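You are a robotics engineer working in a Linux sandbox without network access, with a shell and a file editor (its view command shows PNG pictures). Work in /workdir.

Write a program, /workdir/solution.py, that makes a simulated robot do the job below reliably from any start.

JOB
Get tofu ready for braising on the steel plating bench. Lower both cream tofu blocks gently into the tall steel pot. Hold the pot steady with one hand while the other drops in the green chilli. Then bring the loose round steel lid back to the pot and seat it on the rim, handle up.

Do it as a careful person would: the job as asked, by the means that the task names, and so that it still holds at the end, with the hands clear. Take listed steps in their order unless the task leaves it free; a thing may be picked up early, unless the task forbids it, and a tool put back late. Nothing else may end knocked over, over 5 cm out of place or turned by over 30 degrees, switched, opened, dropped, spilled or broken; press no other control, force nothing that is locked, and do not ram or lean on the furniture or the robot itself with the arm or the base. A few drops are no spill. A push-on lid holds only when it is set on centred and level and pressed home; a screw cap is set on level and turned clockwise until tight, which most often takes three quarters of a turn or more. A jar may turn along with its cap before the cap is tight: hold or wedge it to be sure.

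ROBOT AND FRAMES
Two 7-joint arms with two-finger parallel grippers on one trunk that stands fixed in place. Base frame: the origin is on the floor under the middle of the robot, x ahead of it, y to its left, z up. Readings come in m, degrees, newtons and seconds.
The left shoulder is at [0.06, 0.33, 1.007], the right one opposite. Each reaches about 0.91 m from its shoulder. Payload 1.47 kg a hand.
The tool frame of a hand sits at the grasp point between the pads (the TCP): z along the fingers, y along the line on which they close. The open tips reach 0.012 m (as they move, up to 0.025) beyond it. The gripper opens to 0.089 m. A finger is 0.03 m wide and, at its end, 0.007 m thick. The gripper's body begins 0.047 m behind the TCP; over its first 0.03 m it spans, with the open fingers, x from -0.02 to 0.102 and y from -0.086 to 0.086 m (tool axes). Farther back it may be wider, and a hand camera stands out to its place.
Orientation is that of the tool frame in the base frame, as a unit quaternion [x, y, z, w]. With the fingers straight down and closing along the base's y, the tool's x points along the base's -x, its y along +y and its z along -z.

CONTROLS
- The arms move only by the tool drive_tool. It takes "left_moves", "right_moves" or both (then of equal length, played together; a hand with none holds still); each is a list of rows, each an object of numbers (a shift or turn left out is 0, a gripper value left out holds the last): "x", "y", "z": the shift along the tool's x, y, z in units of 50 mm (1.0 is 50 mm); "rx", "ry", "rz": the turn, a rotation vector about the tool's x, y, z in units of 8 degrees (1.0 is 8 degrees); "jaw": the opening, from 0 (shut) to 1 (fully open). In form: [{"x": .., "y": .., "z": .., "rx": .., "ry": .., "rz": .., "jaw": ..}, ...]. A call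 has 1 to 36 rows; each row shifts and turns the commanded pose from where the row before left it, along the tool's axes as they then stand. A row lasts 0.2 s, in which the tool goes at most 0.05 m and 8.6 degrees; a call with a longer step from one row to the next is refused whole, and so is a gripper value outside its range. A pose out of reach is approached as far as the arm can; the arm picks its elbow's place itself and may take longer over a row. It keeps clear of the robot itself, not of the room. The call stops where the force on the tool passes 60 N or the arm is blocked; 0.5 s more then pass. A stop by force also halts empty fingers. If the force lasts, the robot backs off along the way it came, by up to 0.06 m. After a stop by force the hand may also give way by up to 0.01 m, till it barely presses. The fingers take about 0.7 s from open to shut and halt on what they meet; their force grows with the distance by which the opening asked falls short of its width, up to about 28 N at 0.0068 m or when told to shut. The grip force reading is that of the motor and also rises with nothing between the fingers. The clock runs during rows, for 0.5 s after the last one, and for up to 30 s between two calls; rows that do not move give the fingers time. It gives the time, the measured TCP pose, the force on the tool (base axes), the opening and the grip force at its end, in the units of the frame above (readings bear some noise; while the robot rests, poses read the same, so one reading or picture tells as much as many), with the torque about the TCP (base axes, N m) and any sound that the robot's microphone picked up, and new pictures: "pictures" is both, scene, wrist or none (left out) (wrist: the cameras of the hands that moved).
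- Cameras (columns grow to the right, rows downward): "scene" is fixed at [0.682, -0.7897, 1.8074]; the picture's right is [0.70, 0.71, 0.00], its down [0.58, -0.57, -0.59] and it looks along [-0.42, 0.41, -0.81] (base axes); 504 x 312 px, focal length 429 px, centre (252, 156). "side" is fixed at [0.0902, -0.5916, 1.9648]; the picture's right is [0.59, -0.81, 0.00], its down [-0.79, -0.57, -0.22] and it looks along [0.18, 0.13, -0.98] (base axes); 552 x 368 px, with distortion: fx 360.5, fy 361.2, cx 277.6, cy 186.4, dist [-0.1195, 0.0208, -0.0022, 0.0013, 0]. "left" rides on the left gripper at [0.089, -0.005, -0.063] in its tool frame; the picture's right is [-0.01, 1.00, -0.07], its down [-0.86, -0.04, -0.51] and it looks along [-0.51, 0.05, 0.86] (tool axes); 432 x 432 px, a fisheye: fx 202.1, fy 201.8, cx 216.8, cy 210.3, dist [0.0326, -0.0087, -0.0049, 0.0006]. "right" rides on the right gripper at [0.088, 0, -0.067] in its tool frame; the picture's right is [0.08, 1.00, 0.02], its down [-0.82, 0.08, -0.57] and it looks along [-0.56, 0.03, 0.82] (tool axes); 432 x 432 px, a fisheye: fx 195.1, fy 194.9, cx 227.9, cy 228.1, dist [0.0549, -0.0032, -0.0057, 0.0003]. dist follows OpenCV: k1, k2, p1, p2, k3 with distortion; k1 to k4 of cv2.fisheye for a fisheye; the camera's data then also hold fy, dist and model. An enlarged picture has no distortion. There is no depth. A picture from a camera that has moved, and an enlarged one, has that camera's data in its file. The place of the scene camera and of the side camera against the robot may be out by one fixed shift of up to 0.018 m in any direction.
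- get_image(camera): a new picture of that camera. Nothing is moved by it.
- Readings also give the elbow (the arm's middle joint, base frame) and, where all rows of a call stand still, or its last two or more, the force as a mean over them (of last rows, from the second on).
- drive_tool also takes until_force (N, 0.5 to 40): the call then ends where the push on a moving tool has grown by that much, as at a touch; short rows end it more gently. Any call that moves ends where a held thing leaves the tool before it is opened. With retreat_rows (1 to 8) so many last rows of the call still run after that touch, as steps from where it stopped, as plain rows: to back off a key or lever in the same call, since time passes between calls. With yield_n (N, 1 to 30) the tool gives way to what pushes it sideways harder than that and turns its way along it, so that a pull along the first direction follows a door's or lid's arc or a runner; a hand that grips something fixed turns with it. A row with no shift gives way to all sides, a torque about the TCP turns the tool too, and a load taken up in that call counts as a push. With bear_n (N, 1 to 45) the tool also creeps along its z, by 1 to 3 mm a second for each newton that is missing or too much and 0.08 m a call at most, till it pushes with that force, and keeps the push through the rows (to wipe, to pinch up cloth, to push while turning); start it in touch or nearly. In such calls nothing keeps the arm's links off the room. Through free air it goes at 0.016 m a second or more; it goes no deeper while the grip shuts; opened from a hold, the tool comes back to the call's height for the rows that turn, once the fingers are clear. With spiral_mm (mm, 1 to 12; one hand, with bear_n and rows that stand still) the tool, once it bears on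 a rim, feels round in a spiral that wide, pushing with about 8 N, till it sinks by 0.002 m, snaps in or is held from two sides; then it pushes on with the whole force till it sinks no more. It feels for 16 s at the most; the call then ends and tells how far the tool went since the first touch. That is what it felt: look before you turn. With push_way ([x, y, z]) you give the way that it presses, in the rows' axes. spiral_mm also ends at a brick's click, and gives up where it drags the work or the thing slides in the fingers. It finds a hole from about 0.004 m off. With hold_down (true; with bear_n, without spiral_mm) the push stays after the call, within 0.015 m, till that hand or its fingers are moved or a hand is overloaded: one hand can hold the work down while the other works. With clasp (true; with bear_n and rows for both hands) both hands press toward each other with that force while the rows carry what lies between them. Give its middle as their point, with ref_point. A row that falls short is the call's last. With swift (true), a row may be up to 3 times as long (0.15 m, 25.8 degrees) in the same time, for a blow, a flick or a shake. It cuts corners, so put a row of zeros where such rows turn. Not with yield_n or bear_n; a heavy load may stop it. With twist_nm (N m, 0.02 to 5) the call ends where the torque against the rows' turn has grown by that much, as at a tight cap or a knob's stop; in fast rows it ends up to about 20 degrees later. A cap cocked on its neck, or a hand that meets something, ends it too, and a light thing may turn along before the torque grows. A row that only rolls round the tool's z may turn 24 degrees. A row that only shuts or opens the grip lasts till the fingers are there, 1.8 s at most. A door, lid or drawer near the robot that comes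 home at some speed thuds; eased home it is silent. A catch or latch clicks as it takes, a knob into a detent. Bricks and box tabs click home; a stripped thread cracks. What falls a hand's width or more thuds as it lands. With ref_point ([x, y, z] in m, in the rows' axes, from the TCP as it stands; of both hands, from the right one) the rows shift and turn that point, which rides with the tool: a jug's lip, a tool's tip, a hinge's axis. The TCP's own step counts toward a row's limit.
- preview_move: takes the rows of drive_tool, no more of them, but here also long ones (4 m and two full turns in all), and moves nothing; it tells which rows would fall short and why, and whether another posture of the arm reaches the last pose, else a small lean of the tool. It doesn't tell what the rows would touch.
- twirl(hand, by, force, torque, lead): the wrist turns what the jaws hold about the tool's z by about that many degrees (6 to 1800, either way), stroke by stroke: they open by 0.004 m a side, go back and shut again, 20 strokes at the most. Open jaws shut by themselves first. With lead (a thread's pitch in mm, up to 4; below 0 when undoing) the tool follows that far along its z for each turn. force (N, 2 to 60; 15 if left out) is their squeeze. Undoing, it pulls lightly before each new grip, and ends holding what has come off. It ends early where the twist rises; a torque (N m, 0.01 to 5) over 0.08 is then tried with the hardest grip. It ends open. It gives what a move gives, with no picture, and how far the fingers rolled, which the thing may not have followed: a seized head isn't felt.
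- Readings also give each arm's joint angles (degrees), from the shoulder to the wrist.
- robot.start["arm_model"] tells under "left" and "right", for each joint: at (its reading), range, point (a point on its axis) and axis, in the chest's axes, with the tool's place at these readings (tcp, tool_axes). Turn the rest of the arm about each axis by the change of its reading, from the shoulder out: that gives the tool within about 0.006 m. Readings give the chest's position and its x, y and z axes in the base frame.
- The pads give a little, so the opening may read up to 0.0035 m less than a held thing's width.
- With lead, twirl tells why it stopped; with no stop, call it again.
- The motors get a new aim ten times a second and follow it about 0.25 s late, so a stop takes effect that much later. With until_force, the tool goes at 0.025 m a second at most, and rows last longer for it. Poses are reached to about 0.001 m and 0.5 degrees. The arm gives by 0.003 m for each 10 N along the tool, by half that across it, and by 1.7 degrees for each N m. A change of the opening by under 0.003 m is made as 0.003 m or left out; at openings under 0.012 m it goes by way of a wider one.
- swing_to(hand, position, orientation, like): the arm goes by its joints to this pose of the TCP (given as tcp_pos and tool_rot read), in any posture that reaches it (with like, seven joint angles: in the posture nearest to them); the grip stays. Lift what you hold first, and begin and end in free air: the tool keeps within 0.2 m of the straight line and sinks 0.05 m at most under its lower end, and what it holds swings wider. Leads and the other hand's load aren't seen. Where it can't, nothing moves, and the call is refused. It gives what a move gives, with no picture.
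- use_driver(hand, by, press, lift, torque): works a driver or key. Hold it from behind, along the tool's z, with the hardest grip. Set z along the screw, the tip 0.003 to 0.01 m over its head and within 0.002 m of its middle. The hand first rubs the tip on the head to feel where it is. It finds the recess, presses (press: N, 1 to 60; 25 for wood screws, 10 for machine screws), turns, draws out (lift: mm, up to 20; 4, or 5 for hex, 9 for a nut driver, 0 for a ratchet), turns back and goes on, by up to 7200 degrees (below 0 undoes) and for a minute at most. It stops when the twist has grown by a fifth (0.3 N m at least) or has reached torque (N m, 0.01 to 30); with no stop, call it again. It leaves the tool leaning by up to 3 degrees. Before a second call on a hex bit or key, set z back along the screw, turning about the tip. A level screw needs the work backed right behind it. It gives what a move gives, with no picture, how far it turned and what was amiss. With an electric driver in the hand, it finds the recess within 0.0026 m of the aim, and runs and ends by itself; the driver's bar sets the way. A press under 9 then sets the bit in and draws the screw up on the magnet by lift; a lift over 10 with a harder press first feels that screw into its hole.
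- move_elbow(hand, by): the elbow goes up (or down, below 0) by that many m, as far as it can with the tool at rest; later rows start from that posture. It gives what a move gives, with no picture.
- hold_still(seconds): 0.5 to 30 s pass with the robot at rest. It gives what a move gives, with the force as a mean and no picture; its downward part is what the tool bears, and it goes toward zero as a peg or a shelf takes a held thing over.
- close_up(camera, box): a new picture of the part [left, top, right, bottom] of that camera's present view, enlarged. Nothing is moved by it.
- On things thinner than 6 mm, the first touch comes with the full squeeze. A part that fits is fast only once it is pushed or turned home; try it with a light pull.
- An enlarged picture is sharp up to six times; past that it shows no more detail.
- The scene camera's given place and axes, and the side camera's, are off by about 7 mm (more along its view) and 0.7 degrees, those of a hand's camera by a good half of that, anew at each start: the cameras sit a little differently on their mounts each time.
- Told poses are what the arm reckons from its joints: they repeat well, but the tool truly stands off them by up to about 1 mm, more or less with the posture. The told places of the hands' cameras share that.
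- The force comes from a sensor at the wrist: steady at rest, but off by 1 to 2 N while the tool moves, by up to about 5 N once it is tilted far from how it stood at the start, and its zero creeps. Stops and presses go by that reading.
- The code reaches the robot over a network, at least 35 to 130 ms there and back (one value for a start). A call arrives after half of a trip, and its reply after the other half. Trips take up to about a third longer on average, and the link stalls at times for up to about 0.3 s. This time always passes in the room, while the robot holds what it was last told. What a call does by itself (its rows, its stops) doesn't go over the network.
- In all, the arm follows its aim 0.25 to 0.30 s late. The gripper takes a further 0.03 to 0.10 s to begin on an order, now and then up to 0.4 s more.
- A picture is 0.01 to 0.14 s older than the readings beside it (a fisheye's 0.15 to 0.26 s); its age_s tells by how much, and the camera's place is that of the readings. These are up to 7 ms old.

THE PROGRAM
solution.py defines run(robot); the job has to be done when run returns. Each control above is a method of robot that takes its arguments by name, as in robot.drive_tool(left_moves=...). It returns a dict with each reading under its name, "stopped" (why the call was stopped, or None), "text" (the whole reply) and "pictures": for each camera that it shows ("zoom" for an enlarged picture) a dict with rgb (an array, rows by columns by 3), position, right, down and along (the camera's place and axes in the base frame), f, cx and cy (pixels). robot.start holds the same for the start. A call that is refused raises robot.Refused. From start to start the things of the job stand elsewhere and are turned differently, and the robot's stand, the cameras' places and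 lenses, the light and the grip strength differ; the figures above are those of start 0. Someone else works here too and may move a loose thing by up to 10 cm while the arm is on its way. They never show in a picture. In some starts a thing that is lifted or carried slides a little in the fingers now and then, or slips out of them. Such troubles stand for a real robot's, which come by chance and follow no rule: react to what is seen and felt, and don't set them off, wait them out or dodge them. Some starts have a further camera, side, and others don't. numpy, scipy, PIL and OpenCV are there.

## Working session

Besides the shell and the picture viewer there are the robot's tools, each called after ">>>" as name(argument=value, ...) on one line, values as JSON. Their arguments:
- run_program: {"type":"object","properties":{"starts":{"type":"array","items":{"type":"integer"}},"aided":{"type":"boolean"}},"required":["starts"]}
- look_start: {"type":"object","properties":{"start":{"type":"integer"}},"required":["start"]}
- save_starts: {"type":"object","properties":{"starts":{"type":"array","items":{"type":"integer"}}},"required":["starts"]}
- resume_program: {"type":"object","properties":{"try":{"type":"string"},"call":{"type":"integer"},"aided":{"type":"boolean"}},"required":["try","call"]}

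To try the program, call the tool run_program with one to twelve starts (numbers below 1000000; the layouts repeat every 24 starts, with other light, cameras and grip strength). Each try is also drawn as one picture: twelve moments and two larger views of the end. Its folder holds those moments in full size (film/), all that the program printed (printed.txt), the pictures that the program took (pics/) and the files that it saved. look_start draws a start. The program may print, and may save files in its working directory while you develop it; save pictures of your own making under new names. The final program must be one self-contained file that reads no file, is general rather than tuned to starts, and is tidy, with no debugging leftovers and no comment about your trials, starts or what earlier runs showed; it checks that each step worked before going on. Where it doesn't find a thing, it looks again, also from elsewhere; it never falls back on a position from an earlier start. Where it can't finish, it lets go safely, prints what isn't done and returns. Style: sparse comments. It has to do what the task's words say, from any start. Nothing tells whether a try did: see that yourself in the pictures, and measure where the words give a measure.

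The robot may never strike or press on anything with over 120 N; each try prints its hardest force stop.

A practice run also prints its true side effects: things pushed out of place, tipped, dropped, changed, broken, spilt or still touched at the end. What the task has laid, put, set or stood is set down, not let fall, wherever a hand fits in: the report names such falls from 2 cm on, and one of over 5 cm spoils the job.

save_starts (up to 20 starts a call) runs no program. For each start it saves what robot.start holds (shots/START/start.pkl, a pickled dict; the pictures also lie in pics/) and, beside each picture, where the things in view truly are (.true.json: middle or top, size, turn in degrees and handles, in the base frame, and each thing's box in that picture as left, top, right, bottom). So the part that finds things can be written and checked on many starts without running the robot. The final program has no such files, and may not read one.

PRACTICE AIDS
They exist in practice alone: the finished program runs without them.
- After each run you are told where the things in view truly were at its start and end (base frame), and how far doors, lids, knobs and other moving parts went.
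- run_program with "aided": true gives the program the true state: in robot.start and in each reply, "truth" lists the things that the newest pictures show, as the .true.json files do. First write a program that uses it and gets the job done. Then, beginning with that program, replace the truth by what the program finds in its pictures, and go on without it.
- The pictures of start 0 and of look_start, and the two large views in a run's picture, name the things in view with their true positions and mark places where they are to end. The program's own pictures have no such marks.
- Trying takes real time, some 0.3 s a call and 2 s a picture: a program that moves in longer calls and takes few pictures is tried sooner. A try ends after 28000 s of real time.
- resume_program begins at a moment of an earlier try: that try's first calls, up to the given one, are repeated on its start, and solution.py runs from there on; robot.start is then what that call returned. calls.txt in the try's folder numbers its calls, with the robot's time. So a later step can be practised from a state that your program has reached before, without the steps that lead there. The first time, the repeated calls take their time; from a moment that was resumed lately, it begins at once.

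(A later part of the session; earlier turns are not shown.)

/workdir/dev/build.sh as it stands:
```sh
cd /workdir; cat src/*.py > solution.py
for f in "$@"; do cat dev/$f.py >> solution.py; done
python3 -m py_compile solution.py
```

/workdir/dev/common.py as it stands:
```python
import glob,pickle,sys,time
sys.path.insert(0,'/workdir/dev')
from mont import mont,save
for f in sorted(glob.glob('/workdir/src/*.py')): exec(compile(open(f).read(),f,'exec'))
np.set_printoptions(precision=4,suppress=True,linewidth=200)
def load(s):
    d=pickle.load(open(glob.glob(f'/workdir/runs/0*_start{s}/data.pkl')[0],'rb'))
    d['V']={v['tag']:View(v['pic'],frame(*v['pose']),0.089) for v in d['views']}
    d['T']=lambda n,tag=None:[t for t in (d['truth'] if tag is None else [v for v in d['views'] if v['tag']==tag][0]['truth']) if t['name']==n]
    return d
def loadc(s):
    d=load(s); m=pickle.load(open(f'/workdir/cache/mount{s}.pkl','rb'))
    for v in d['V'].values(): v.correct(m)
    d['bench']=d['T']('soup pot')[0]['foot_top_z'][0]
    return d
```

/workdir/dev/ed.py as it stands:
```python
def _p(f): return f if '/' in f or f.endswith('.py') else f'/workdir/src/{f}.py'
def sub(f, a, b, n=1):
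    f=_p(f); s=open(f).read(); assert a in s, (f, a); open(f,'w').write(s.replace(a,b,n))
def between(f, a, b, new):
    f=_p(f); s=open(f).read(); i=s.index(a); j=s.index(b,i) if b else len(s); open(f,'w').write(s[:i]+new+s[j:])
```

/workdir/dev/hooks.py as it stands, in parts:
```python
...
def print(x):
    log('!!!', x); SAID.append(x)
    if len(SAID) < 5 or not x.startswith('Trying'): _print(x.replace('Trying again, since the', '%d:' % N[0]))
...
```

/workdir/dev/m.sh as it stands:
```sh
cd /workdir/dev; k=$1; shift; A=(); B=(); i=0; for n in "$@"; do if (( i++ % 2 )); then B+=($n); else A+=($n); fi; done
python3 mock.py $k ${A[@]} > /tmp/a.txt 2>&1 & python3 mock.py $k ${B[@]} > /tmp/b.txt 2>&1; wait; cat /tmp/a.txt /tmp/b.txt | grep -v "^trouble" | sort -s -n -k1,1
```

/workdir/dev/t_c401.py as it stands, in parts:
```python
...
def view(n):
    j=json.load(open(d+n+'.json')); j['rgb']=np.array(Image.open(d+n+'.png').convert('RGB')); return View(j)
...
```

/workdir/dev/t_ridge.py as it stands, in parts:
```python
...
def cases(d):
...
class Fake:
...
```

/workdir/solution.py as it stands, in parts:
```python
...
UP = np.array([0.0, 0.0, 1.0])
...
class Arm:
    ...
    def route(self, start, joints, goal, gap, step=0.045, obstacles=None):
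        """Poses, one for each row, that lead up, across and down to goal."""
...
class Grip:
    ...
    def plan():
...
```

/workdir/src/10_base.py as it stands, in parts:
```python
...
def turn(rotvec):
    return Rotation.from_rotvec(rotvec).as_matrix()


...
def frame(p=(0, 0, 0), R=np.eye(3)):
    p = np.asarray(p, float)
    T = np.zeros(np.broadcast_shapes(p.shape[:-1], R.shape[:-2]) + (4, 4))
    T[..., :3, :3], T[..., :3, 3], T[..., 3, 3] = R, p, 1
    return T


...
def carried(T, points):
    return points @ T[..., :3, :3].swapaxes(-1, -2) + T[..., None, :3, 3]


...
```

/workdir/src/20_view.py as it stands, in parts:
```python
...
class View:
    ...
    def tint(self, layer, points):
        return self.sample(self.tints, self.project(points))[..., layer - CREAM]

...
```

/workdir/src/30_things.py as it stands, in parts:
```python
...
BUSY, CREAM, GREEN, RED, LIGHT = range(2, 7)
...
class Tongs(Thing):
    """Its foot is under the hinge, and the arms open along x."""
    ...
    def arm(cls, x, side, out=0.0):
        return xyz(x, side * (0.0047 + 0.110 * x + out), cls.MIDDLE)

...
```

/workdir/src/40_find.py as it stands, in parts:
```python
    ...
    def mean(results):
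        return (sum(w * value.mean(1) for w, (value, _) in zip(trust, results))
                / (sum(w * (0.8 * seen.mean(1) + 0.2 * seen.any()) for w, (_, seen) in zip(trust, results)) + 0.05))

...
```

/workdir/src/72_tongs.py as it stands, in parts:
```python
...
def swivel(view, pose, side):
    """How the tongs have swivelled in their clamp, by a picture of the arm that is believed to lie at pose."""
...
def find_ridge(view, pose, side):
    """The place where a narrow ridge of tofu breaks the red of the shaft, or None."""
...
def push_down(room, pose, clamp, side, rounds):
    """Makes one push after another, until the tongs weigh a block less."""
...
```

View /workdir/v/a.png

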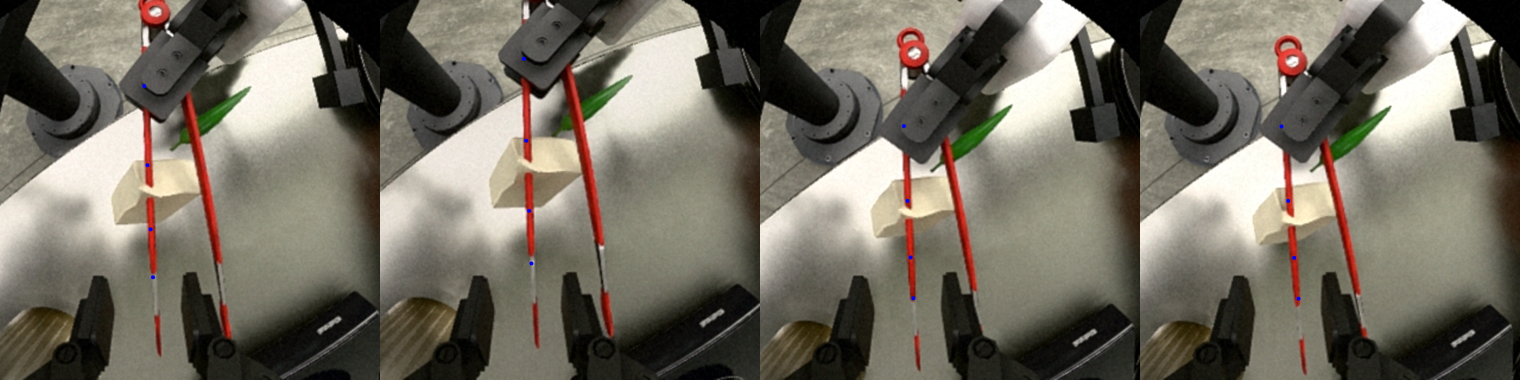

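```bash
cd /workdir/dev; grep -n "def snap" -A16 ../src/60_room.py; cat > t_r3.py <<'E'
from t_ridge import *
for d in ['157_start425','157_start426','157_start430','157_start431','157_start433']:
    o=[]
    for n,s,pose,side in cases(d):
        w=Fake(s).v[0]; pose=pose@swivel(w,pose,side)
        r=[find_ridge(w,pose@frame([0.05,dy,0],turn(np.radians([0,p,a])))@frame([-.05,0,0]),side) for dy in(-.0025,0,.0025) for p in (-3,0,3) for a in (-.5,.5)]
        f=[x for x in r if x]; o.append('%d'%len(f)+(':%.0f-%.0f'%(1000*min(f),1000*max(f)) if f else ''))
    print(d,*o)
E
python3 t_r3.py; cat > e_.py <<'E'
from ed import *
between('72_tongs','''    x = np.arange(0.09, 0.186, 0.002)''','def push_down(','''    x = np.arange(0.085, 0.186, 0.001)
    points = np.stack([carried(pose, Tongs.arm(x, side, out)) for out in np.arange(-0.006, 0.0061, 0.001)])
    red = view.tint(RED, points).max(0) > 0.5
    breaks = x[~red & (np.cumsum(red) > 3) & (np.cumsum(red[::-1])[::-1] > 8)]
    return np.median(breaks) if len(breaks) > 1 and red.mean() > 0.7 else None


''')
E
python3 e_.py; python3 t_r3.py
```

```text
28:    def snap(self, target, half, arm=None):
29-        """The whole picture, and an enlarged one of what lies within half of target."""
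30-        arm = arm or self.near
31-        mount = self.mount if arm is self.near else np.zeros(6)
32-        self.call("hold_still", seconds=0.5)
33-        wide = View(self.call("get_image", camera=arm.name)["pictures"][arm.name], arm.pose, arm.gap, arm.load)
34-        size = len(wide.rgb)
35-        reach = int(min(wide.f[0] * np.arctan2(half, norm(target - wide.position)), 0.34 * size))
36-        u, v = np.clip(wide.project(target), reach, size - reach).astype(int).tolist()
37-        zoom = self.call("close_up", camera=arm.name, box=[u - reach, v - reach, u + reach, v + reach])["pictures"]["zoom"]
38-        return [wide.correct(mount), View(zoom, arm.pose, arm.gap, arm.load).correct(mount)]
39-
40-    def lookouts(self, target, above, yaw, tilt, arm=None, offset=0):
41-        """Poses from which the camera looks down on target, the best first. A load stays over the bare bench."""
42-        arm = arm or self.near
43-        outward = azimuth(target - arm.chain.shoulder)
44-        yaws, tilts, back, aside = choices(outward + np.arange(-150, 151, 15), [0, 15, 30, 45], np.arange(0, 0.33, 0.03),
157_start425 4:103-176 1:104-104
157_start426 0 0 0 1:138-138
157_start430 0 0 2:95-98
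157_start431 3:97-98
157_start433 12:144-155 12:119-126 13:116-121 13:116-118 12:96-100 14:99-103 12:99-104 12:101-106 11:98-100 14:98-102 12:98-104 12:99-107 7:102-108 10:111-112 9:112-115 9:116-119
157_start425 0 0
157_start426 0 0 0 0
157_start430 0 0 0
157_start431 0
157_start433 18:149-155 18:123-126 18:119-122 18:117-118 18:98-99 18:101-101 18:103-104 18:105-106 18:99-100 18:102-103 18:103-103 18:105-107 18:109-110 18:112-112 18:113-115 18:116-119
```

```bash
cd /workdir; sed -i 's/\[\[(stir, 0.179), (stir, 0.197)\]\] + .*/[[(jab, 0.179), (stir, 0.197), (stir, 0.197), (stir, 0.197)]]))/' dev/x_ridge.py; tail -2 dev/x_ridge.py; bash dev/build.sh hooks x_ridge
```

```text
    _print(push_down(room, pose, clamp, side, [[(jab, 0.179), (stir, 0.197), (stir, 0.197), (stir, 0.197)]]))
    near.jaw(0.05); room.snap(near.pose[:3, 3], 0.05)
```

>>> resume_program(try="157_start433", call=168)

```text
start 433: the program ran to its end; ended at 423 s after 49 calls; force stops 0; side effects: tongs was pushed out of place; tongs is still touched; tongs/arm is still touched; picture: runs/159_start433/film.png
truly, at the start (base frame, m): tofu block middle [0.534, -0.345, 0.827]; soup pot middle [0.403, -0.518, 0.902], turned 144.0 degrees; tofu block middle [0.629, -0.252, 0.827]; chilli middle [0.536, -0.165, 0.822], turned -124.0 degrees; pot lid middle [0.159, -0.637, 0.832], turned 115.0 degrees
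truly, at the end (base frame, m): tofu block middle [0.435, -0.501, 0.852]; soup pot middle [0.403, -0.518, 0.902], turned 144.0 degrees; tofu block middle [0.475, -0.3, 0.828]; chilli middle [0.536, -0.165, 0.822], turned -124.0 degrees; pot lid middle [0.159, -0.637, 0.832], turned 115.0 degrees; tongs middle [0.53, -0.27, 0.974], turned -70.0 degrees; induction plate heat dial middle [0.652, -0.466, 0.849], turned to 210.0 degrees (shut 210.0, open 0.0); side plate middle [0.762, -0.002, 0.847], turned -151.0 degrees; side plate middle [0.762, -0.002, 0.836], turned -9.0 degrees; side plate middle [0.763, -0.001, 0.825], turned -156.0 degrees; induction plate middle [0.832, -0.536, 0.844], turned -136.0 degrees; sizzle plate middle [0.846, -0.55, 0.895], turned 134.0 degrees; bench cloth middle [0.581, -0.694, 0.813], its own corners [[0.682, -0.654, 0.813], [0.681, -0.654, 0.815], [0.536, -0.789, 0.815], [0.538, -0.791, 0.813]], 53% lying open
truly, parts that move: induction plate heat dial turns from 210 (shut) to 0 (open) degrees: 210 at the start, 210 to 210 on the way, 210 at the end
right
w2.9
w2.8
w2.7
ridge 0.11550000000000003
w1.9
w1.9
True
```

```bash
cd /workdir; bash dev/build.sh; awk 'length>132 {print FILENAME": "FNR": "$0}' src/*.py; python3 -m pyflakes solution.py 2>/dev/null | head; bash dev/m.sh tcl 21 1 12 10 | cut -c1-260
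```

```text
src/72_tongs.py: 130:         if total < plan[0] and far.route(far.pose, far.joints, clamp @ frame(-0.06 * UP), 0.055, obstacles=fixed + shapes[:1]) is None:
1 <tof 1.4> e <tof 0.0> lower <ton 0.7> <tof 0.7> e sw <tof 0.0> lower <chi 0.0> hold_1.5 sw e <lid 0.7> e | 15s 2373rows
10 <tof 1.4> e <tof 0.0> lower <ton 0.6> nudge <tof 0.2> <tof 0.0> lower <pot 0.0> slide[ 0.34 -0.51] y103 <chi 0.0> hold_0.6 sw <pot 0.0> slide[ 0.42 -0.54] y128 <lid 0.2> | 30s 849rows
12 <tof 1.1> <tof 0.0> e <tof 0.0> lower <ton 0.7> <tof 0.1> <tof 1.2> <tof 0.0> lower <chi 0.9> !UNR[-21, 22, 30, 115, -12, 27, 175] 0.000 hold_1.4 sw <lid 0.0> e | 17s 2474rows
21 <tof 0.2> e <tof 0.0> lower <tof 0.1> <tof 0.0> lower <pot 0.0> slide[ 0.28 -0.55] y91 e <chi 1.2> hold_1.0 e <pot 0.1> slide[ 0.15 -0.57] y116 e e <lid 0.5> e | 35s 859rows
```

```bash
cd /workdir/dev; cat > e_.py <<'E'
from ed import *
sub('72_tongs','''        if total < plan[0] and far.route(far.pose, far.joints, clamp @ frame(-0.06 * UP), 0.055, obstacles=fixed + shapes[:1]) is None:
''','''        before = clamp @ frame(-0.06 * UP)
        if total < plan[0] and far.route(far.pose, far.joints, before, 0.055, obstacles=fixed + shapes[:1]) is None:
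''')
E
python3 e_.py; cd ..; bash dev/build.sh; (cd dev; python3 mock.py t 3 | cut -c1-200); cp solution.py bak/v160.py; rm -rf bak/src160; cp -r src bak/src160; grep -n "open(\|pickle\|truth\|log(" solution.py | head; wc -l solution.py
```

```text
3 <tof 0.2> <tof 0.0> sw <tof 0.1> lower <ton 0.6> e <tof 0.7> <tof 0.0> lower | 12s 2178rows
313:        r, g, b = np.moveaxis(np.log((self.tone / white)**2 + 0.06), 2, 0)
2304 solution.py
```

>>> run_program(starts=[435,436,437,438,439,440,441,442,443,444,445,446])

```text
start 435: the program ran to its end; ended at 681 s after 359 calls; force stops 0; side effects: none; picture: runs/160_start435/film.png
truly, at the start (base frame, m): tofu block middle [0.557, -0.275, 0.833]; soup pot middle [0.424, -0.371, 0.908], turned 125.0 degrees; tofu block middle [0.644, -0.175, 0.833]; chilli middle [0.56, -0.065, 0.828], turned 129.0 degrees; pot lid middle [0.262, -0.527, 0.838], turned 159.0 degrees
truly, at the end (base frame, m): tofu block middle [0.435, -0.34, 0.858]; soup pot middle [0.424, -0.37, 0.908], turned 125.0 degrees; tofu block middle [0.412, -0.403, 0.858]; chilli middle [0.434, -0.345, 0.895], turned 171.0 degrees; pot lid middle [0.427, -0.372, 1.018], turned 120.0 degrees
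truly, parts that move: induction plate heat dial turns from 210 (shut) to 0 (open) degrees: 210 at the start, 210 to 210 on the way, 210 at the end

start 436: the program ran to its end; ended at 631 s after 308 calls; force stops 0; side effects: none; picture: runs/160_start436/film.png
truly, at the start (base frame, m): tofu block middle [0.57, -0.334, 0.831]; soup pot middle [0.423, -0.386, 0.906], turned -41.0 degrees; tofu block middle [0.657, -0.239, 0.832]; chilli middle [0.671, -0.092, 0.826], turned -168.0 degrees; pot lid middle [0.208, -0.606, 0.836], turned -66.0 degrees
truly, at the end (base frame, m): tofu block middle [0.435, -0.355, 0.856]; soup pot middle [0.423, -0.386, 0.906], turned -41.0 degrees; tofu block middle [0.411, -0.417, 0.856]; chilli middle [0.412, -0.394, 0.892], turned -73.0 degrees; pot lid middle [0.422, -0.384, 1.016], turned -40.0 degrees
truly, parts that move: induction plate heat dial turns from 210 (shut) to 0 (open) degrees: 210 at the start, 210 to 210 on the way, 210 at the end; microwave time dial turns from 0 (shut) to 330 (open) degrees: 0 at the start, 0 to 0 on the way, 0 at the end

start 437: the program ran to its end; ended at 589 s after 316 calls; force stops 0; side effects: none; picture: runs/160_start437/film.png
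truly, at the start (base frame, m): tofu block middle [0.546, -0.352, 0.826]; soup pot middle [0.402, -0.486, 0.901], turned -34.0 degrees; tofu block middle [0.642, -0.262, 0.826]; chilli middle [0.44, -0.276, 0.821], turned 25.0 degrees; pot lid middle [0.114, -0.615, 0.831], turned 137.0 degrees
truly, at the end (base frame, m): tofu block middle [0.412, -0.457, 0.851]; soup pot middle [0.402, -0.486, 0.901], turned -33.0 degrees; tofu block middle [0.39, -0.518, 0.851]; chilli middle [0.428, -0.502, 0.823], turned -119.0 degrees; pot lid middle [0.403, -0.484, 1.011], turned 150.0 degrees
truly, parts that move: induction plate heat dial turns from 210 (shut) to 0 (open) degrees: 210 at the start, 210 to 210 on the way, 210 at the end; rice cooker lid latch turns from 0 (shut) to 20 (open) degrees: -0 at the start, -0 to -0 on the way, -0 at the end; rice cooker lid turns from 0 (shut) to 88 (open) degrees: -0 at the start, -0 to -0 on the way, -0 at the end; microwave time dial turns from 0 (shut) to 330 (open) degrees: 0 at the start, 0 to 0 on the way, 0 at the end
Trying again, since the right hand lost what it held.
Trying again, since the right hand lost what it held.

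start 438: the program ran to its end; ended at 482 s after 244 calls; force stops 0; side effects: none; picture: runs/160_start438/film.png
truly, at the start (base frame, m): tofu block middle [0.576, -0.309, 0.83]; soup pot middle [0.415, -0.459, 0.905], turned 151.0 degrees; tofu block middle [0.667, -0.217, 0.83]; chilli middle [0.747, -0.196, 0.825], turned -11.0 degrees; pot lid middle [0.114, -0.646, 0.835], turned -147.0 degrees
truly, at the end (base frame, m): tofu block middle [0.386, -0.475, 0.855]; soup pot middle [0.415, -0.459, 0.905], turned 151.0 degrees; tofu block middle [0.443, -0.442, 0.855]; chilli middle [0.414, -0.453, 0.828], turned 129.0 degrees; pot lid middle [0.414, -0.46, 1.015], turned 150.0 degrees
truly, parts that move: induction plate heat dial turns from 210 (shut) to 0 (open) degrees: 210 at the start, 210 to 210 on the way, 210 at the end; microwave time dial turns from 0 (shut) to 330 (open) degrees: 0 at the start, 0 to 0 on the way, 0 at the end

start 439: the program ran to its end; ended at 439 s after 230 calls; force stops 0; side effects: none; picture: runs/160_start439/film.png
truly, at the start (base frame, m): tofu block middle [0.542, -0.369, 0.842]; soup pot middle [0.334, -0.494, 0.917], turned 123.0 degrees; tofu block middle [0.641, -0.286, 0.842]; chilli middle [0.598, -0.373, 0.837], turned 133.0 degrees; pot lid middle [0.09, -0.712, 0.847], turned -46.0 degrees
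truly, at the end (base frame, m): tofu block middle [0.35, -0.467, 0.867]; soup pot middle [0.334, -0.494, 0.917], turned 123.0 degrees; tofu block middle [0.318, -0.525, 0.867]; chilli middle [0.316, -0.483, 0.842], turned 63.0 degrees; pot lid middle [0.335, -0.495, 1.027], turned 120.0 degrees
truly, parts that move: induction plate heat dial turns from 210 (shut) to 0 (open) degrees: 210 at the start, 210 to 210 on the way, 210 at the end; rice cooker lid latch turns from 0 (shut) to 20 (open) degrees: -0 at the start, -0 to -0 on the way, -0 at the end

start 440: the program ran to its end; ended at 890 s after 462 calls; force stops 0; side effects: none; picture: runs/160_start440/film.png
truly, at the start (base frame, m): tofu block middle [0.547, -0.304, 0.835]; soup pot middle [0.452, -0.454, 0.91], turned 123.0 degrees; tofu block middle [0.632, -0.207, 0.836]; chilli middle [0.573, -0.16, 0.83], turned 24.0 degrees; pot lid middle [0.146, -0.641, 0.84], turned -106.0 degrees
truly, at the end (base frame, m): tofu block middle [0.403, -0.362, 0.861]; soup pot middle [0.397, -0.394, 0.91], turned 122.0 degrees; tofu block middle [0.392, -0.427, 0.86]; chilli middle [0.39, -0.398, 0.833], turned -176.0 degrees; pot lid middle [0.398, -0.397, 1.02], turned 120.0 degrees
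truly, parts that move: induction plate heat dial turns from 210 (shut) to 0 (open) degrees: 210 at the start, 210 to 210 on the way, 210 at the end; microwave time dial turns from 0 (shut) to 330 (open) degrees: 0 at the start, 0 to 0 on the way, 0 at the end
Trying again, since the right hand is empty.
Trying again, since the right hand is empty.
Trying again, since the right hand lost what it held.
Trying again, since the right hand lost what it held.

start 441: the program ran to its end; ended at 492 s after 257 calls; force stops 0; side effects: none; picture: runs/160_start441/film.png
truly, at the start (base frame, m): tofu block middle [0.519, -0.336, 0.827]; soup pot middle [0.409, -0.483, 0.902], turned 29.0 degrees; tofu block middle [0.611, -0.24, 0.827]; chilli middle [0.524, -0.222, 0.822], turned -56.0 degrees; pot lid middle [0.102, -0.614, 0.832], turned 131.0 degrees
truly, at the end (base frame, m): tofu block middle [0.441, -0.467, 0.852]; soup pot middle [0.409, -0.483, 0.902], turned 29.0 degrees; tofu block middle [0.38, -0.502, 0.852]; chilli middle [0.412, -0.48, 0.895], turned 30.0 degrees; pot lid middle [0.412, -0.483, 1.012], turned -150.0 degrees
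truly, parts that move: induction plate heat dial turns from 210 (shut) to 0 (open) degrees: 210 at the start, 210 to 210 on the way, 210 at the end; fan switch turns from 0 (shut) to 34 (open) degrees: -0 at the start, -0 to -0 on the way, -0 at the end

start 442: the program ran to its end; ended at 548 s after 287 calls; force stops 0; side effects: none; picture: runs/160_start442/film.png
truly, at the start (base frame, m): tofu block middle [0.533, -0.396, 0.828]; soup pot middle [0.418, -0.536, 0.903], turned 128.0 degrees; tofu block middle [0.633, -0.31, 0.828]; chilli middle [0.514, -0.474, 0.823], turned -63.0 degrees; pot lid middle [0.157, -0.61, 0.833], turned -172.0 degrees
truly, at the end (base frame, m): tofu block middle [0.446, -0.522, 0.853]; soup pot middle [0.417, -0.538, 0.903], turned 128.0 degrees; tofu block middle [0.388, -0.555, 0.853]; chilli middle [0.408, -0.538, 0.894], turned -163.0 degrees; pot lid middle [0.417, -0.538, 1.013], turned -50.0 degrees
truly, parts that move: induction plate heat dial turns from 210 (shut) to 0 (open) degrees: 210 at the start, 210 to 210 on the way, 210 at the end; rice cooker lid turns from 0 (shut) to 88 (open) degrees: -0 at the start, -0 to -0 on the way, -0 at the end; rice cooker lid latch turns from 0 (shut) to 20 (open) degrees: -0 at the start, -0 to -0 on the way, -0 at the end; microwave time dial turns from 0 (shut) to 330 (open) degrees: 0 at the start, 0 to 0 on the way, 0 at the end
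Trying again, since the lid or something near it has moved.

start 443: the program ran to its end; ended at 473 s after 251 calls; force stops 0; side effects: none; picture: runs/160_start443/film.png
truly, at the start (base frame, m): tofu block middle [0.403, 0.486, 0.832]; soup pot middle [0.568, 0.412, 0.907], turned 22.0 degrees; tofu block middle [0.32, 0.586, 0.832]; chilli middle [0.216, 0.6, 0.827], turned -34.0 degrees; pot lid middle [0.72, -0.048, 0.837], turned -79.0 degrees; induction plate heat dial middle [0.533, 0.594, 0.854], turned to 210.0 degrees (shut 210.0, open 0.0); tongs middle [0.366, 0.648, 0.832], turned -39.0 degrees
truly, at the end (base frame, m): tofu block middle [0.585, 0.441, 0.857]; soup pot middle [0.568, 0.412, 0.907], turned 22.0 degrees; tofu block middle [0.549, 0.383, 0.857]; chilli middle [0.58, 0.393, 0.862], turned -63.0 degrees; pot lid middle [0.564, 0.411, 1.017], turned 20.0 degrees
truly, parts that move: induction plate heat dial turns from 210 (shut) to 0 (open) degrees: 210 at the start, 210 to 210 on the way, 210 at the end; microwave time dial turns from 0 (shut) to 330 (open) degrees: 0 at the start, 0 to 0 on the way, 0 at the end; rice cooker lid latch turns from 0 (shut) to 20 (open) degrees: -0 at the start, -0 to -0 on the way, -0 at the end

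start 444: the program ran to its end; ended at 955 s after 526 calls; force stops 0; side effects: none; picture: runs/160_start444/film.png
truly, at the start (base frame, m): tofu block middle [0.508, -0.411, 0.844]; soup pot middle [0.401, -0.507, 0.919], turned -47.0 degrees; tofu block middle [0.612, -0.323, 0.845]; chilli middle [0.673, -0.225, 0.839], turned -160.0 degrees; pot lid middle [0.1, -0.675, 0.849], turned -179.0 degrees
truly, at the end (base frame, m): tofu block middle [0.4, -0.549, 0.869]; soup pot middle [0.366, -0.555, 0.919], turned -47.0 degrees; tofu block middle [0.334, -0.555, 0.869]; chilli middle [0.366, -0.564, 0.844], turned -92.0 degrees; pot lid middle [0.365, -0.556, 1.029], turned -50.0 degrees
truly, parts that move: induction plate heat dial turns from 210 (shut) to 0 (open) degrees: 210 at the start, 210 to 210 on the way, 210 at the end; microwave time dial turns from 0 (shut) to 330 (open) degrees: 0 at the start, 0 to 0 on the way, 0 at the end
Trying again, since the fingers missed the tofu block.
Trying again, since the right hand lost what it held.
Trying again, since the right hand lost what it held.
Trying again, since the right hand lost what it held.

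start 445: the program ran to its end; ended at 500 s after 271 calls; force stops 0; side effects: none; picture: runs/160_start445/film.png
truly, at the start (base frame, m): tofu block middle [0.549, -0.29, 0.831]; soup pot middle [0.422, -0.47, 0.906], turned -57.0 degrees; tofu block middle [0.632, -0.193, 0.832]; chilli middle [0.596, -0.1, 0.826], turned 159.0 degrees; pot lid middle [0.188, -0.627, 0.836], turned -142.0 degrees
truly, at the end (base frame, m): tofu block middle [0.452, -0.453, 0.856]; soup pot middle [0.422, -0.47, 0.906], turned -57.0 degrees; tofu block middle [0.393, -0.487, 0.856]; chilli middle [0.423, -0.431, 0.857], turned 164.0 degrees; pot lid middle [0.422, -0.469, 1.016], turned 120.0 degrees
truly, parts that move: induction plate heat dial turns from 210 (shut) to 0 (open) degrees: 210 at the start, 210 to 210 on the way, 210 at the end; microwave time dial turns from 0 (shut) to 330 (open) degrees: 0 at the start, 0 to 0 on the way, 0 at the end

start 446: the program ran to its end; ended at 574 s after 282 calls; force stops 0; side effects: none; picture: runs/160_start446/film.png
truly, at the start (base frame, m): tofu block middle [0.565, -0.299, 0.827]; soup pot middle [0.384, -0.392, 0.902], turned -111.0 degrees; tofu block middle [0.648, -0.2, 0.829]; chilli middle [0.588, -0.092, 0.822], turned -142.0 degrees; pot lid middle [0.12, -0.682, 0.832], turned 57.0 degrees
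truly, at the end (base frame, m): tofu block middle [0.39, -0.358, 0.853]; soup pot middle [0.384, -0.392, 0.902], turned -111.0 degrees; tofu block middle [0.379, -0.426, 0.853]; chilli middle [0.385, -0.402, 0.89], turned -52.0 degrees; pot lid middle [0.385, -0.391, 1.012], turned 70.0 degrees
truly, parts that move: induction plate heat dial turns from 210 (shut) to 0 (open) degrees: 210 at the start, 210 to 210 on the way, 210 at the end; microwave time dial turns from 0 (shut) to 330 (open) degrees: 0.2 at the start, 0.2 to 0.2 on the way, 0.2 at the end; rice cooker lid latch turns from 0 (shut) to 20 (open) degrees: -0 at the start, -0 to -0 on the way, -0 at the end
```

View /workdir/runs/160_start440/film.png

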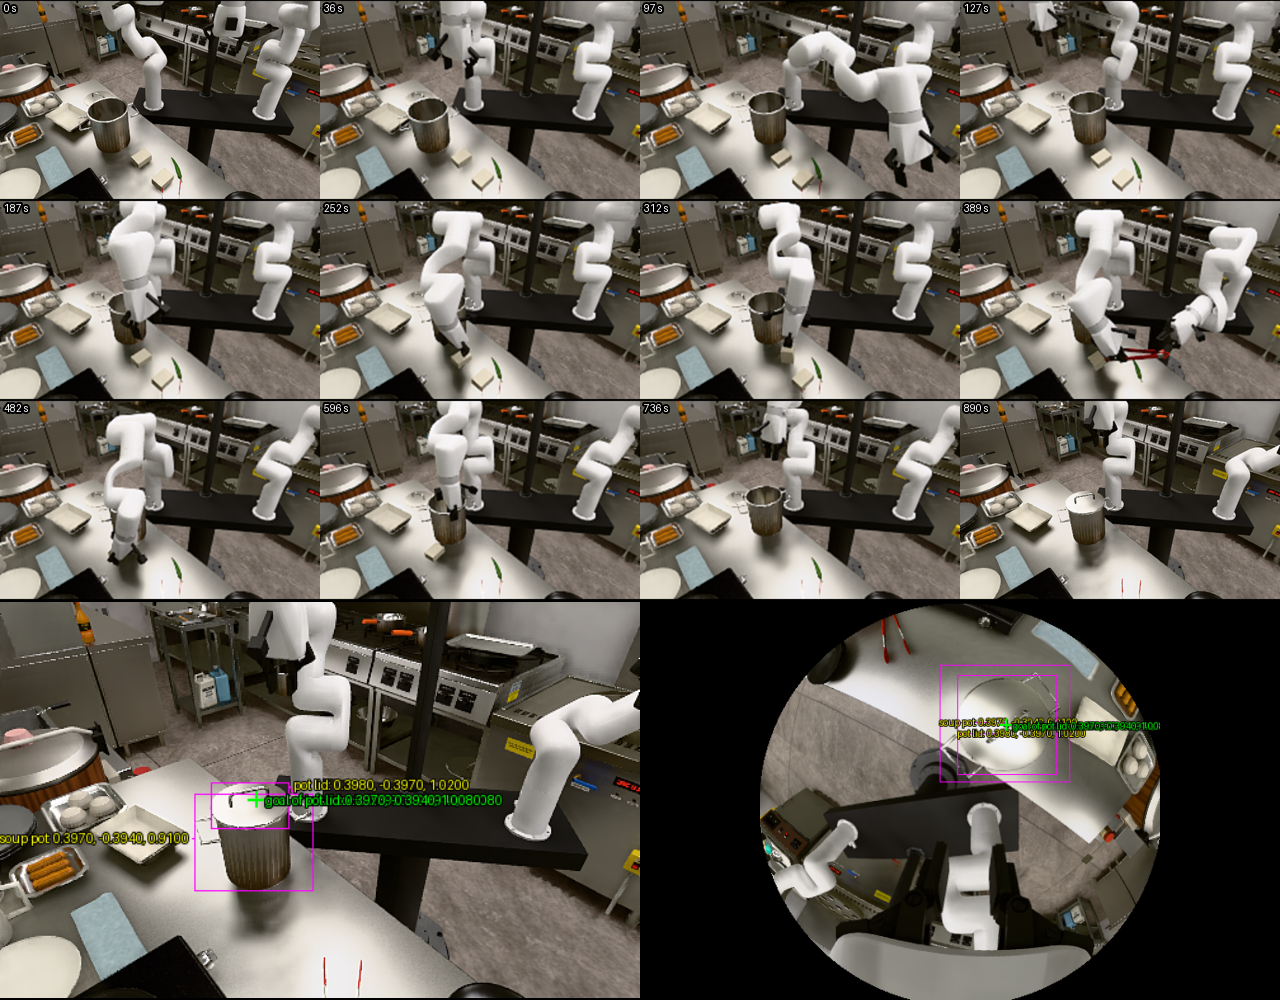

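View /workdir/runs/160_start444/film.png

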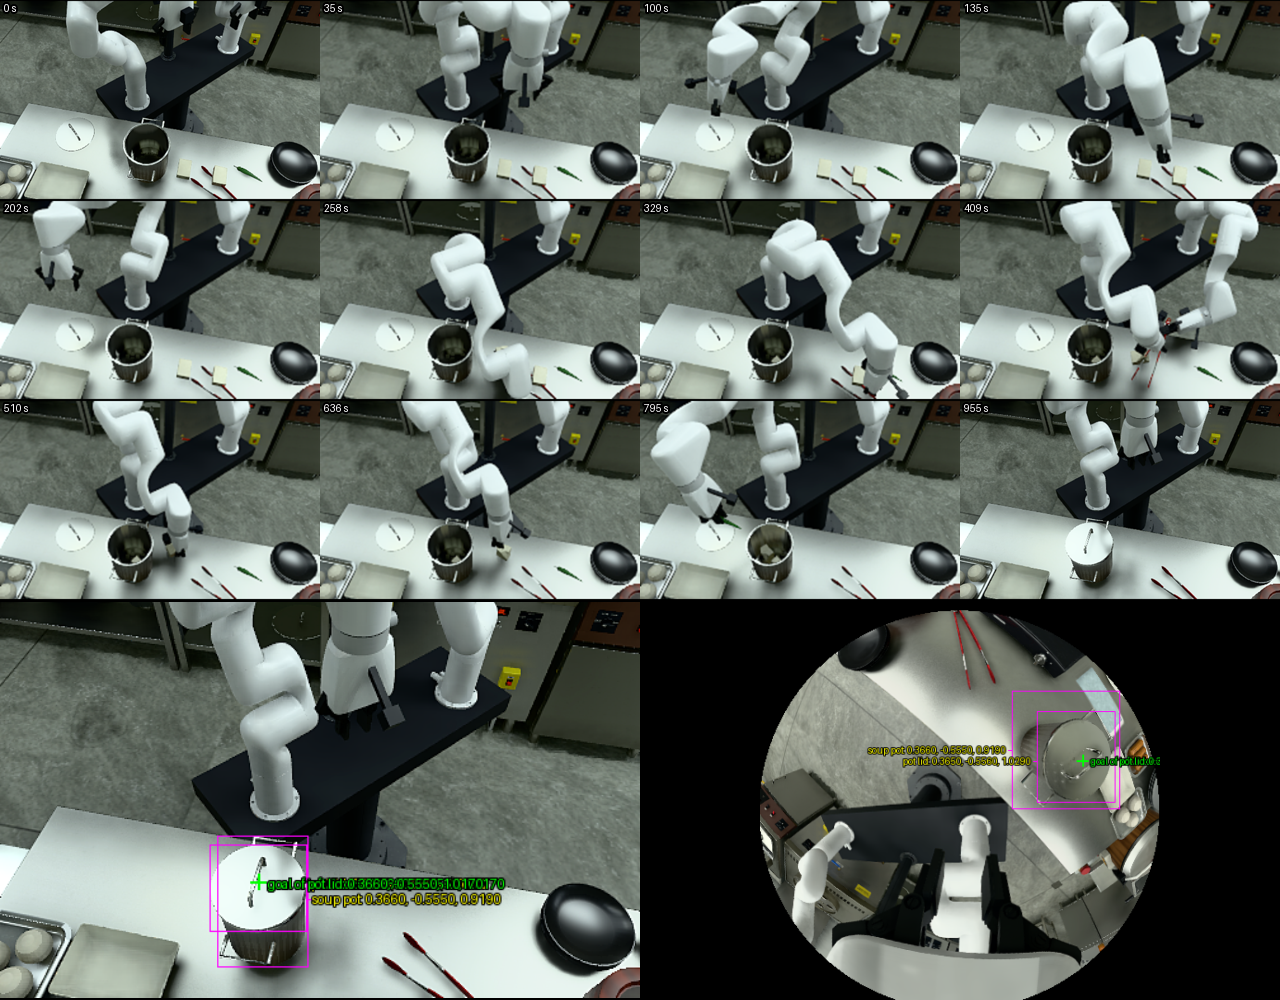

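>>> run_program(starts=[447,448,449,450,451,452,453,454,455,456,457,458])

```text
start 447: the simulator could not run this start; take another

start 448: the simulator could not run this start; take another

start 449: the simulator could not run this start; take another

start 450: the simulator could not run this start; take another

start 451: the simulator could not run this start; take another

start 452: the simulator could not run this start; take another

start 453: the simulator could not run this start; take another

start 454: the simulator could not run this start; take another

start 455: the simulator could not run this start; take another

start 456: the simulator could not run this start; take another

start 457: the simulator could not run this start; take another

start 458: the simulator could not run this start; take another
```

```bash
cd /workdir; df -h /workdir /tmp | cat; df -i /workdir | cat; free -m; du -sh runs 2>/dev/null; ls -d runs/16* ; ls -la runs/161_start447 2>/dev/null; cmp solution.py bak/v160.py && echo same; ps -u $(id -u) -o pid,etime,rss,cmd | head
```

```text
Filesystem      Size  Used Avail Use% Mounted on
/dev/vda        252G   16G   66G  20% /
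/dev/vda        252G   16G   66G  20% /
Filesystem       Inodes IUsed    IFree IUse% Mounted on
/dev/vda       16777216 71484 16705732    1% /
               total        used        free      shared  buff/cache   available
Mem:            3984         340        3677          13         180        3644
Swap:              0           0           0
15G	runs
runs/160_start435
runs/160_start436
runs/160_start437
runs/160_start438
runs/160_start439
runs/160_start440
runs/160_start441
runs/160_start442
runs/160_start443
runs/160_start444
runs/160_start445
runs/160_start446
same
  PID     ELAPSED   RSS CMD
  781  1-13:15:31  5124 bash /dev/fd/3
30497       00:00  3364 bash /dev/fd/3
30498       00:00  3068 bash /dev/fd/3
30510       00:00  3900 ps -u 1000 -o pid,etime,rss,cmd
30511       00:00  3196 head
```

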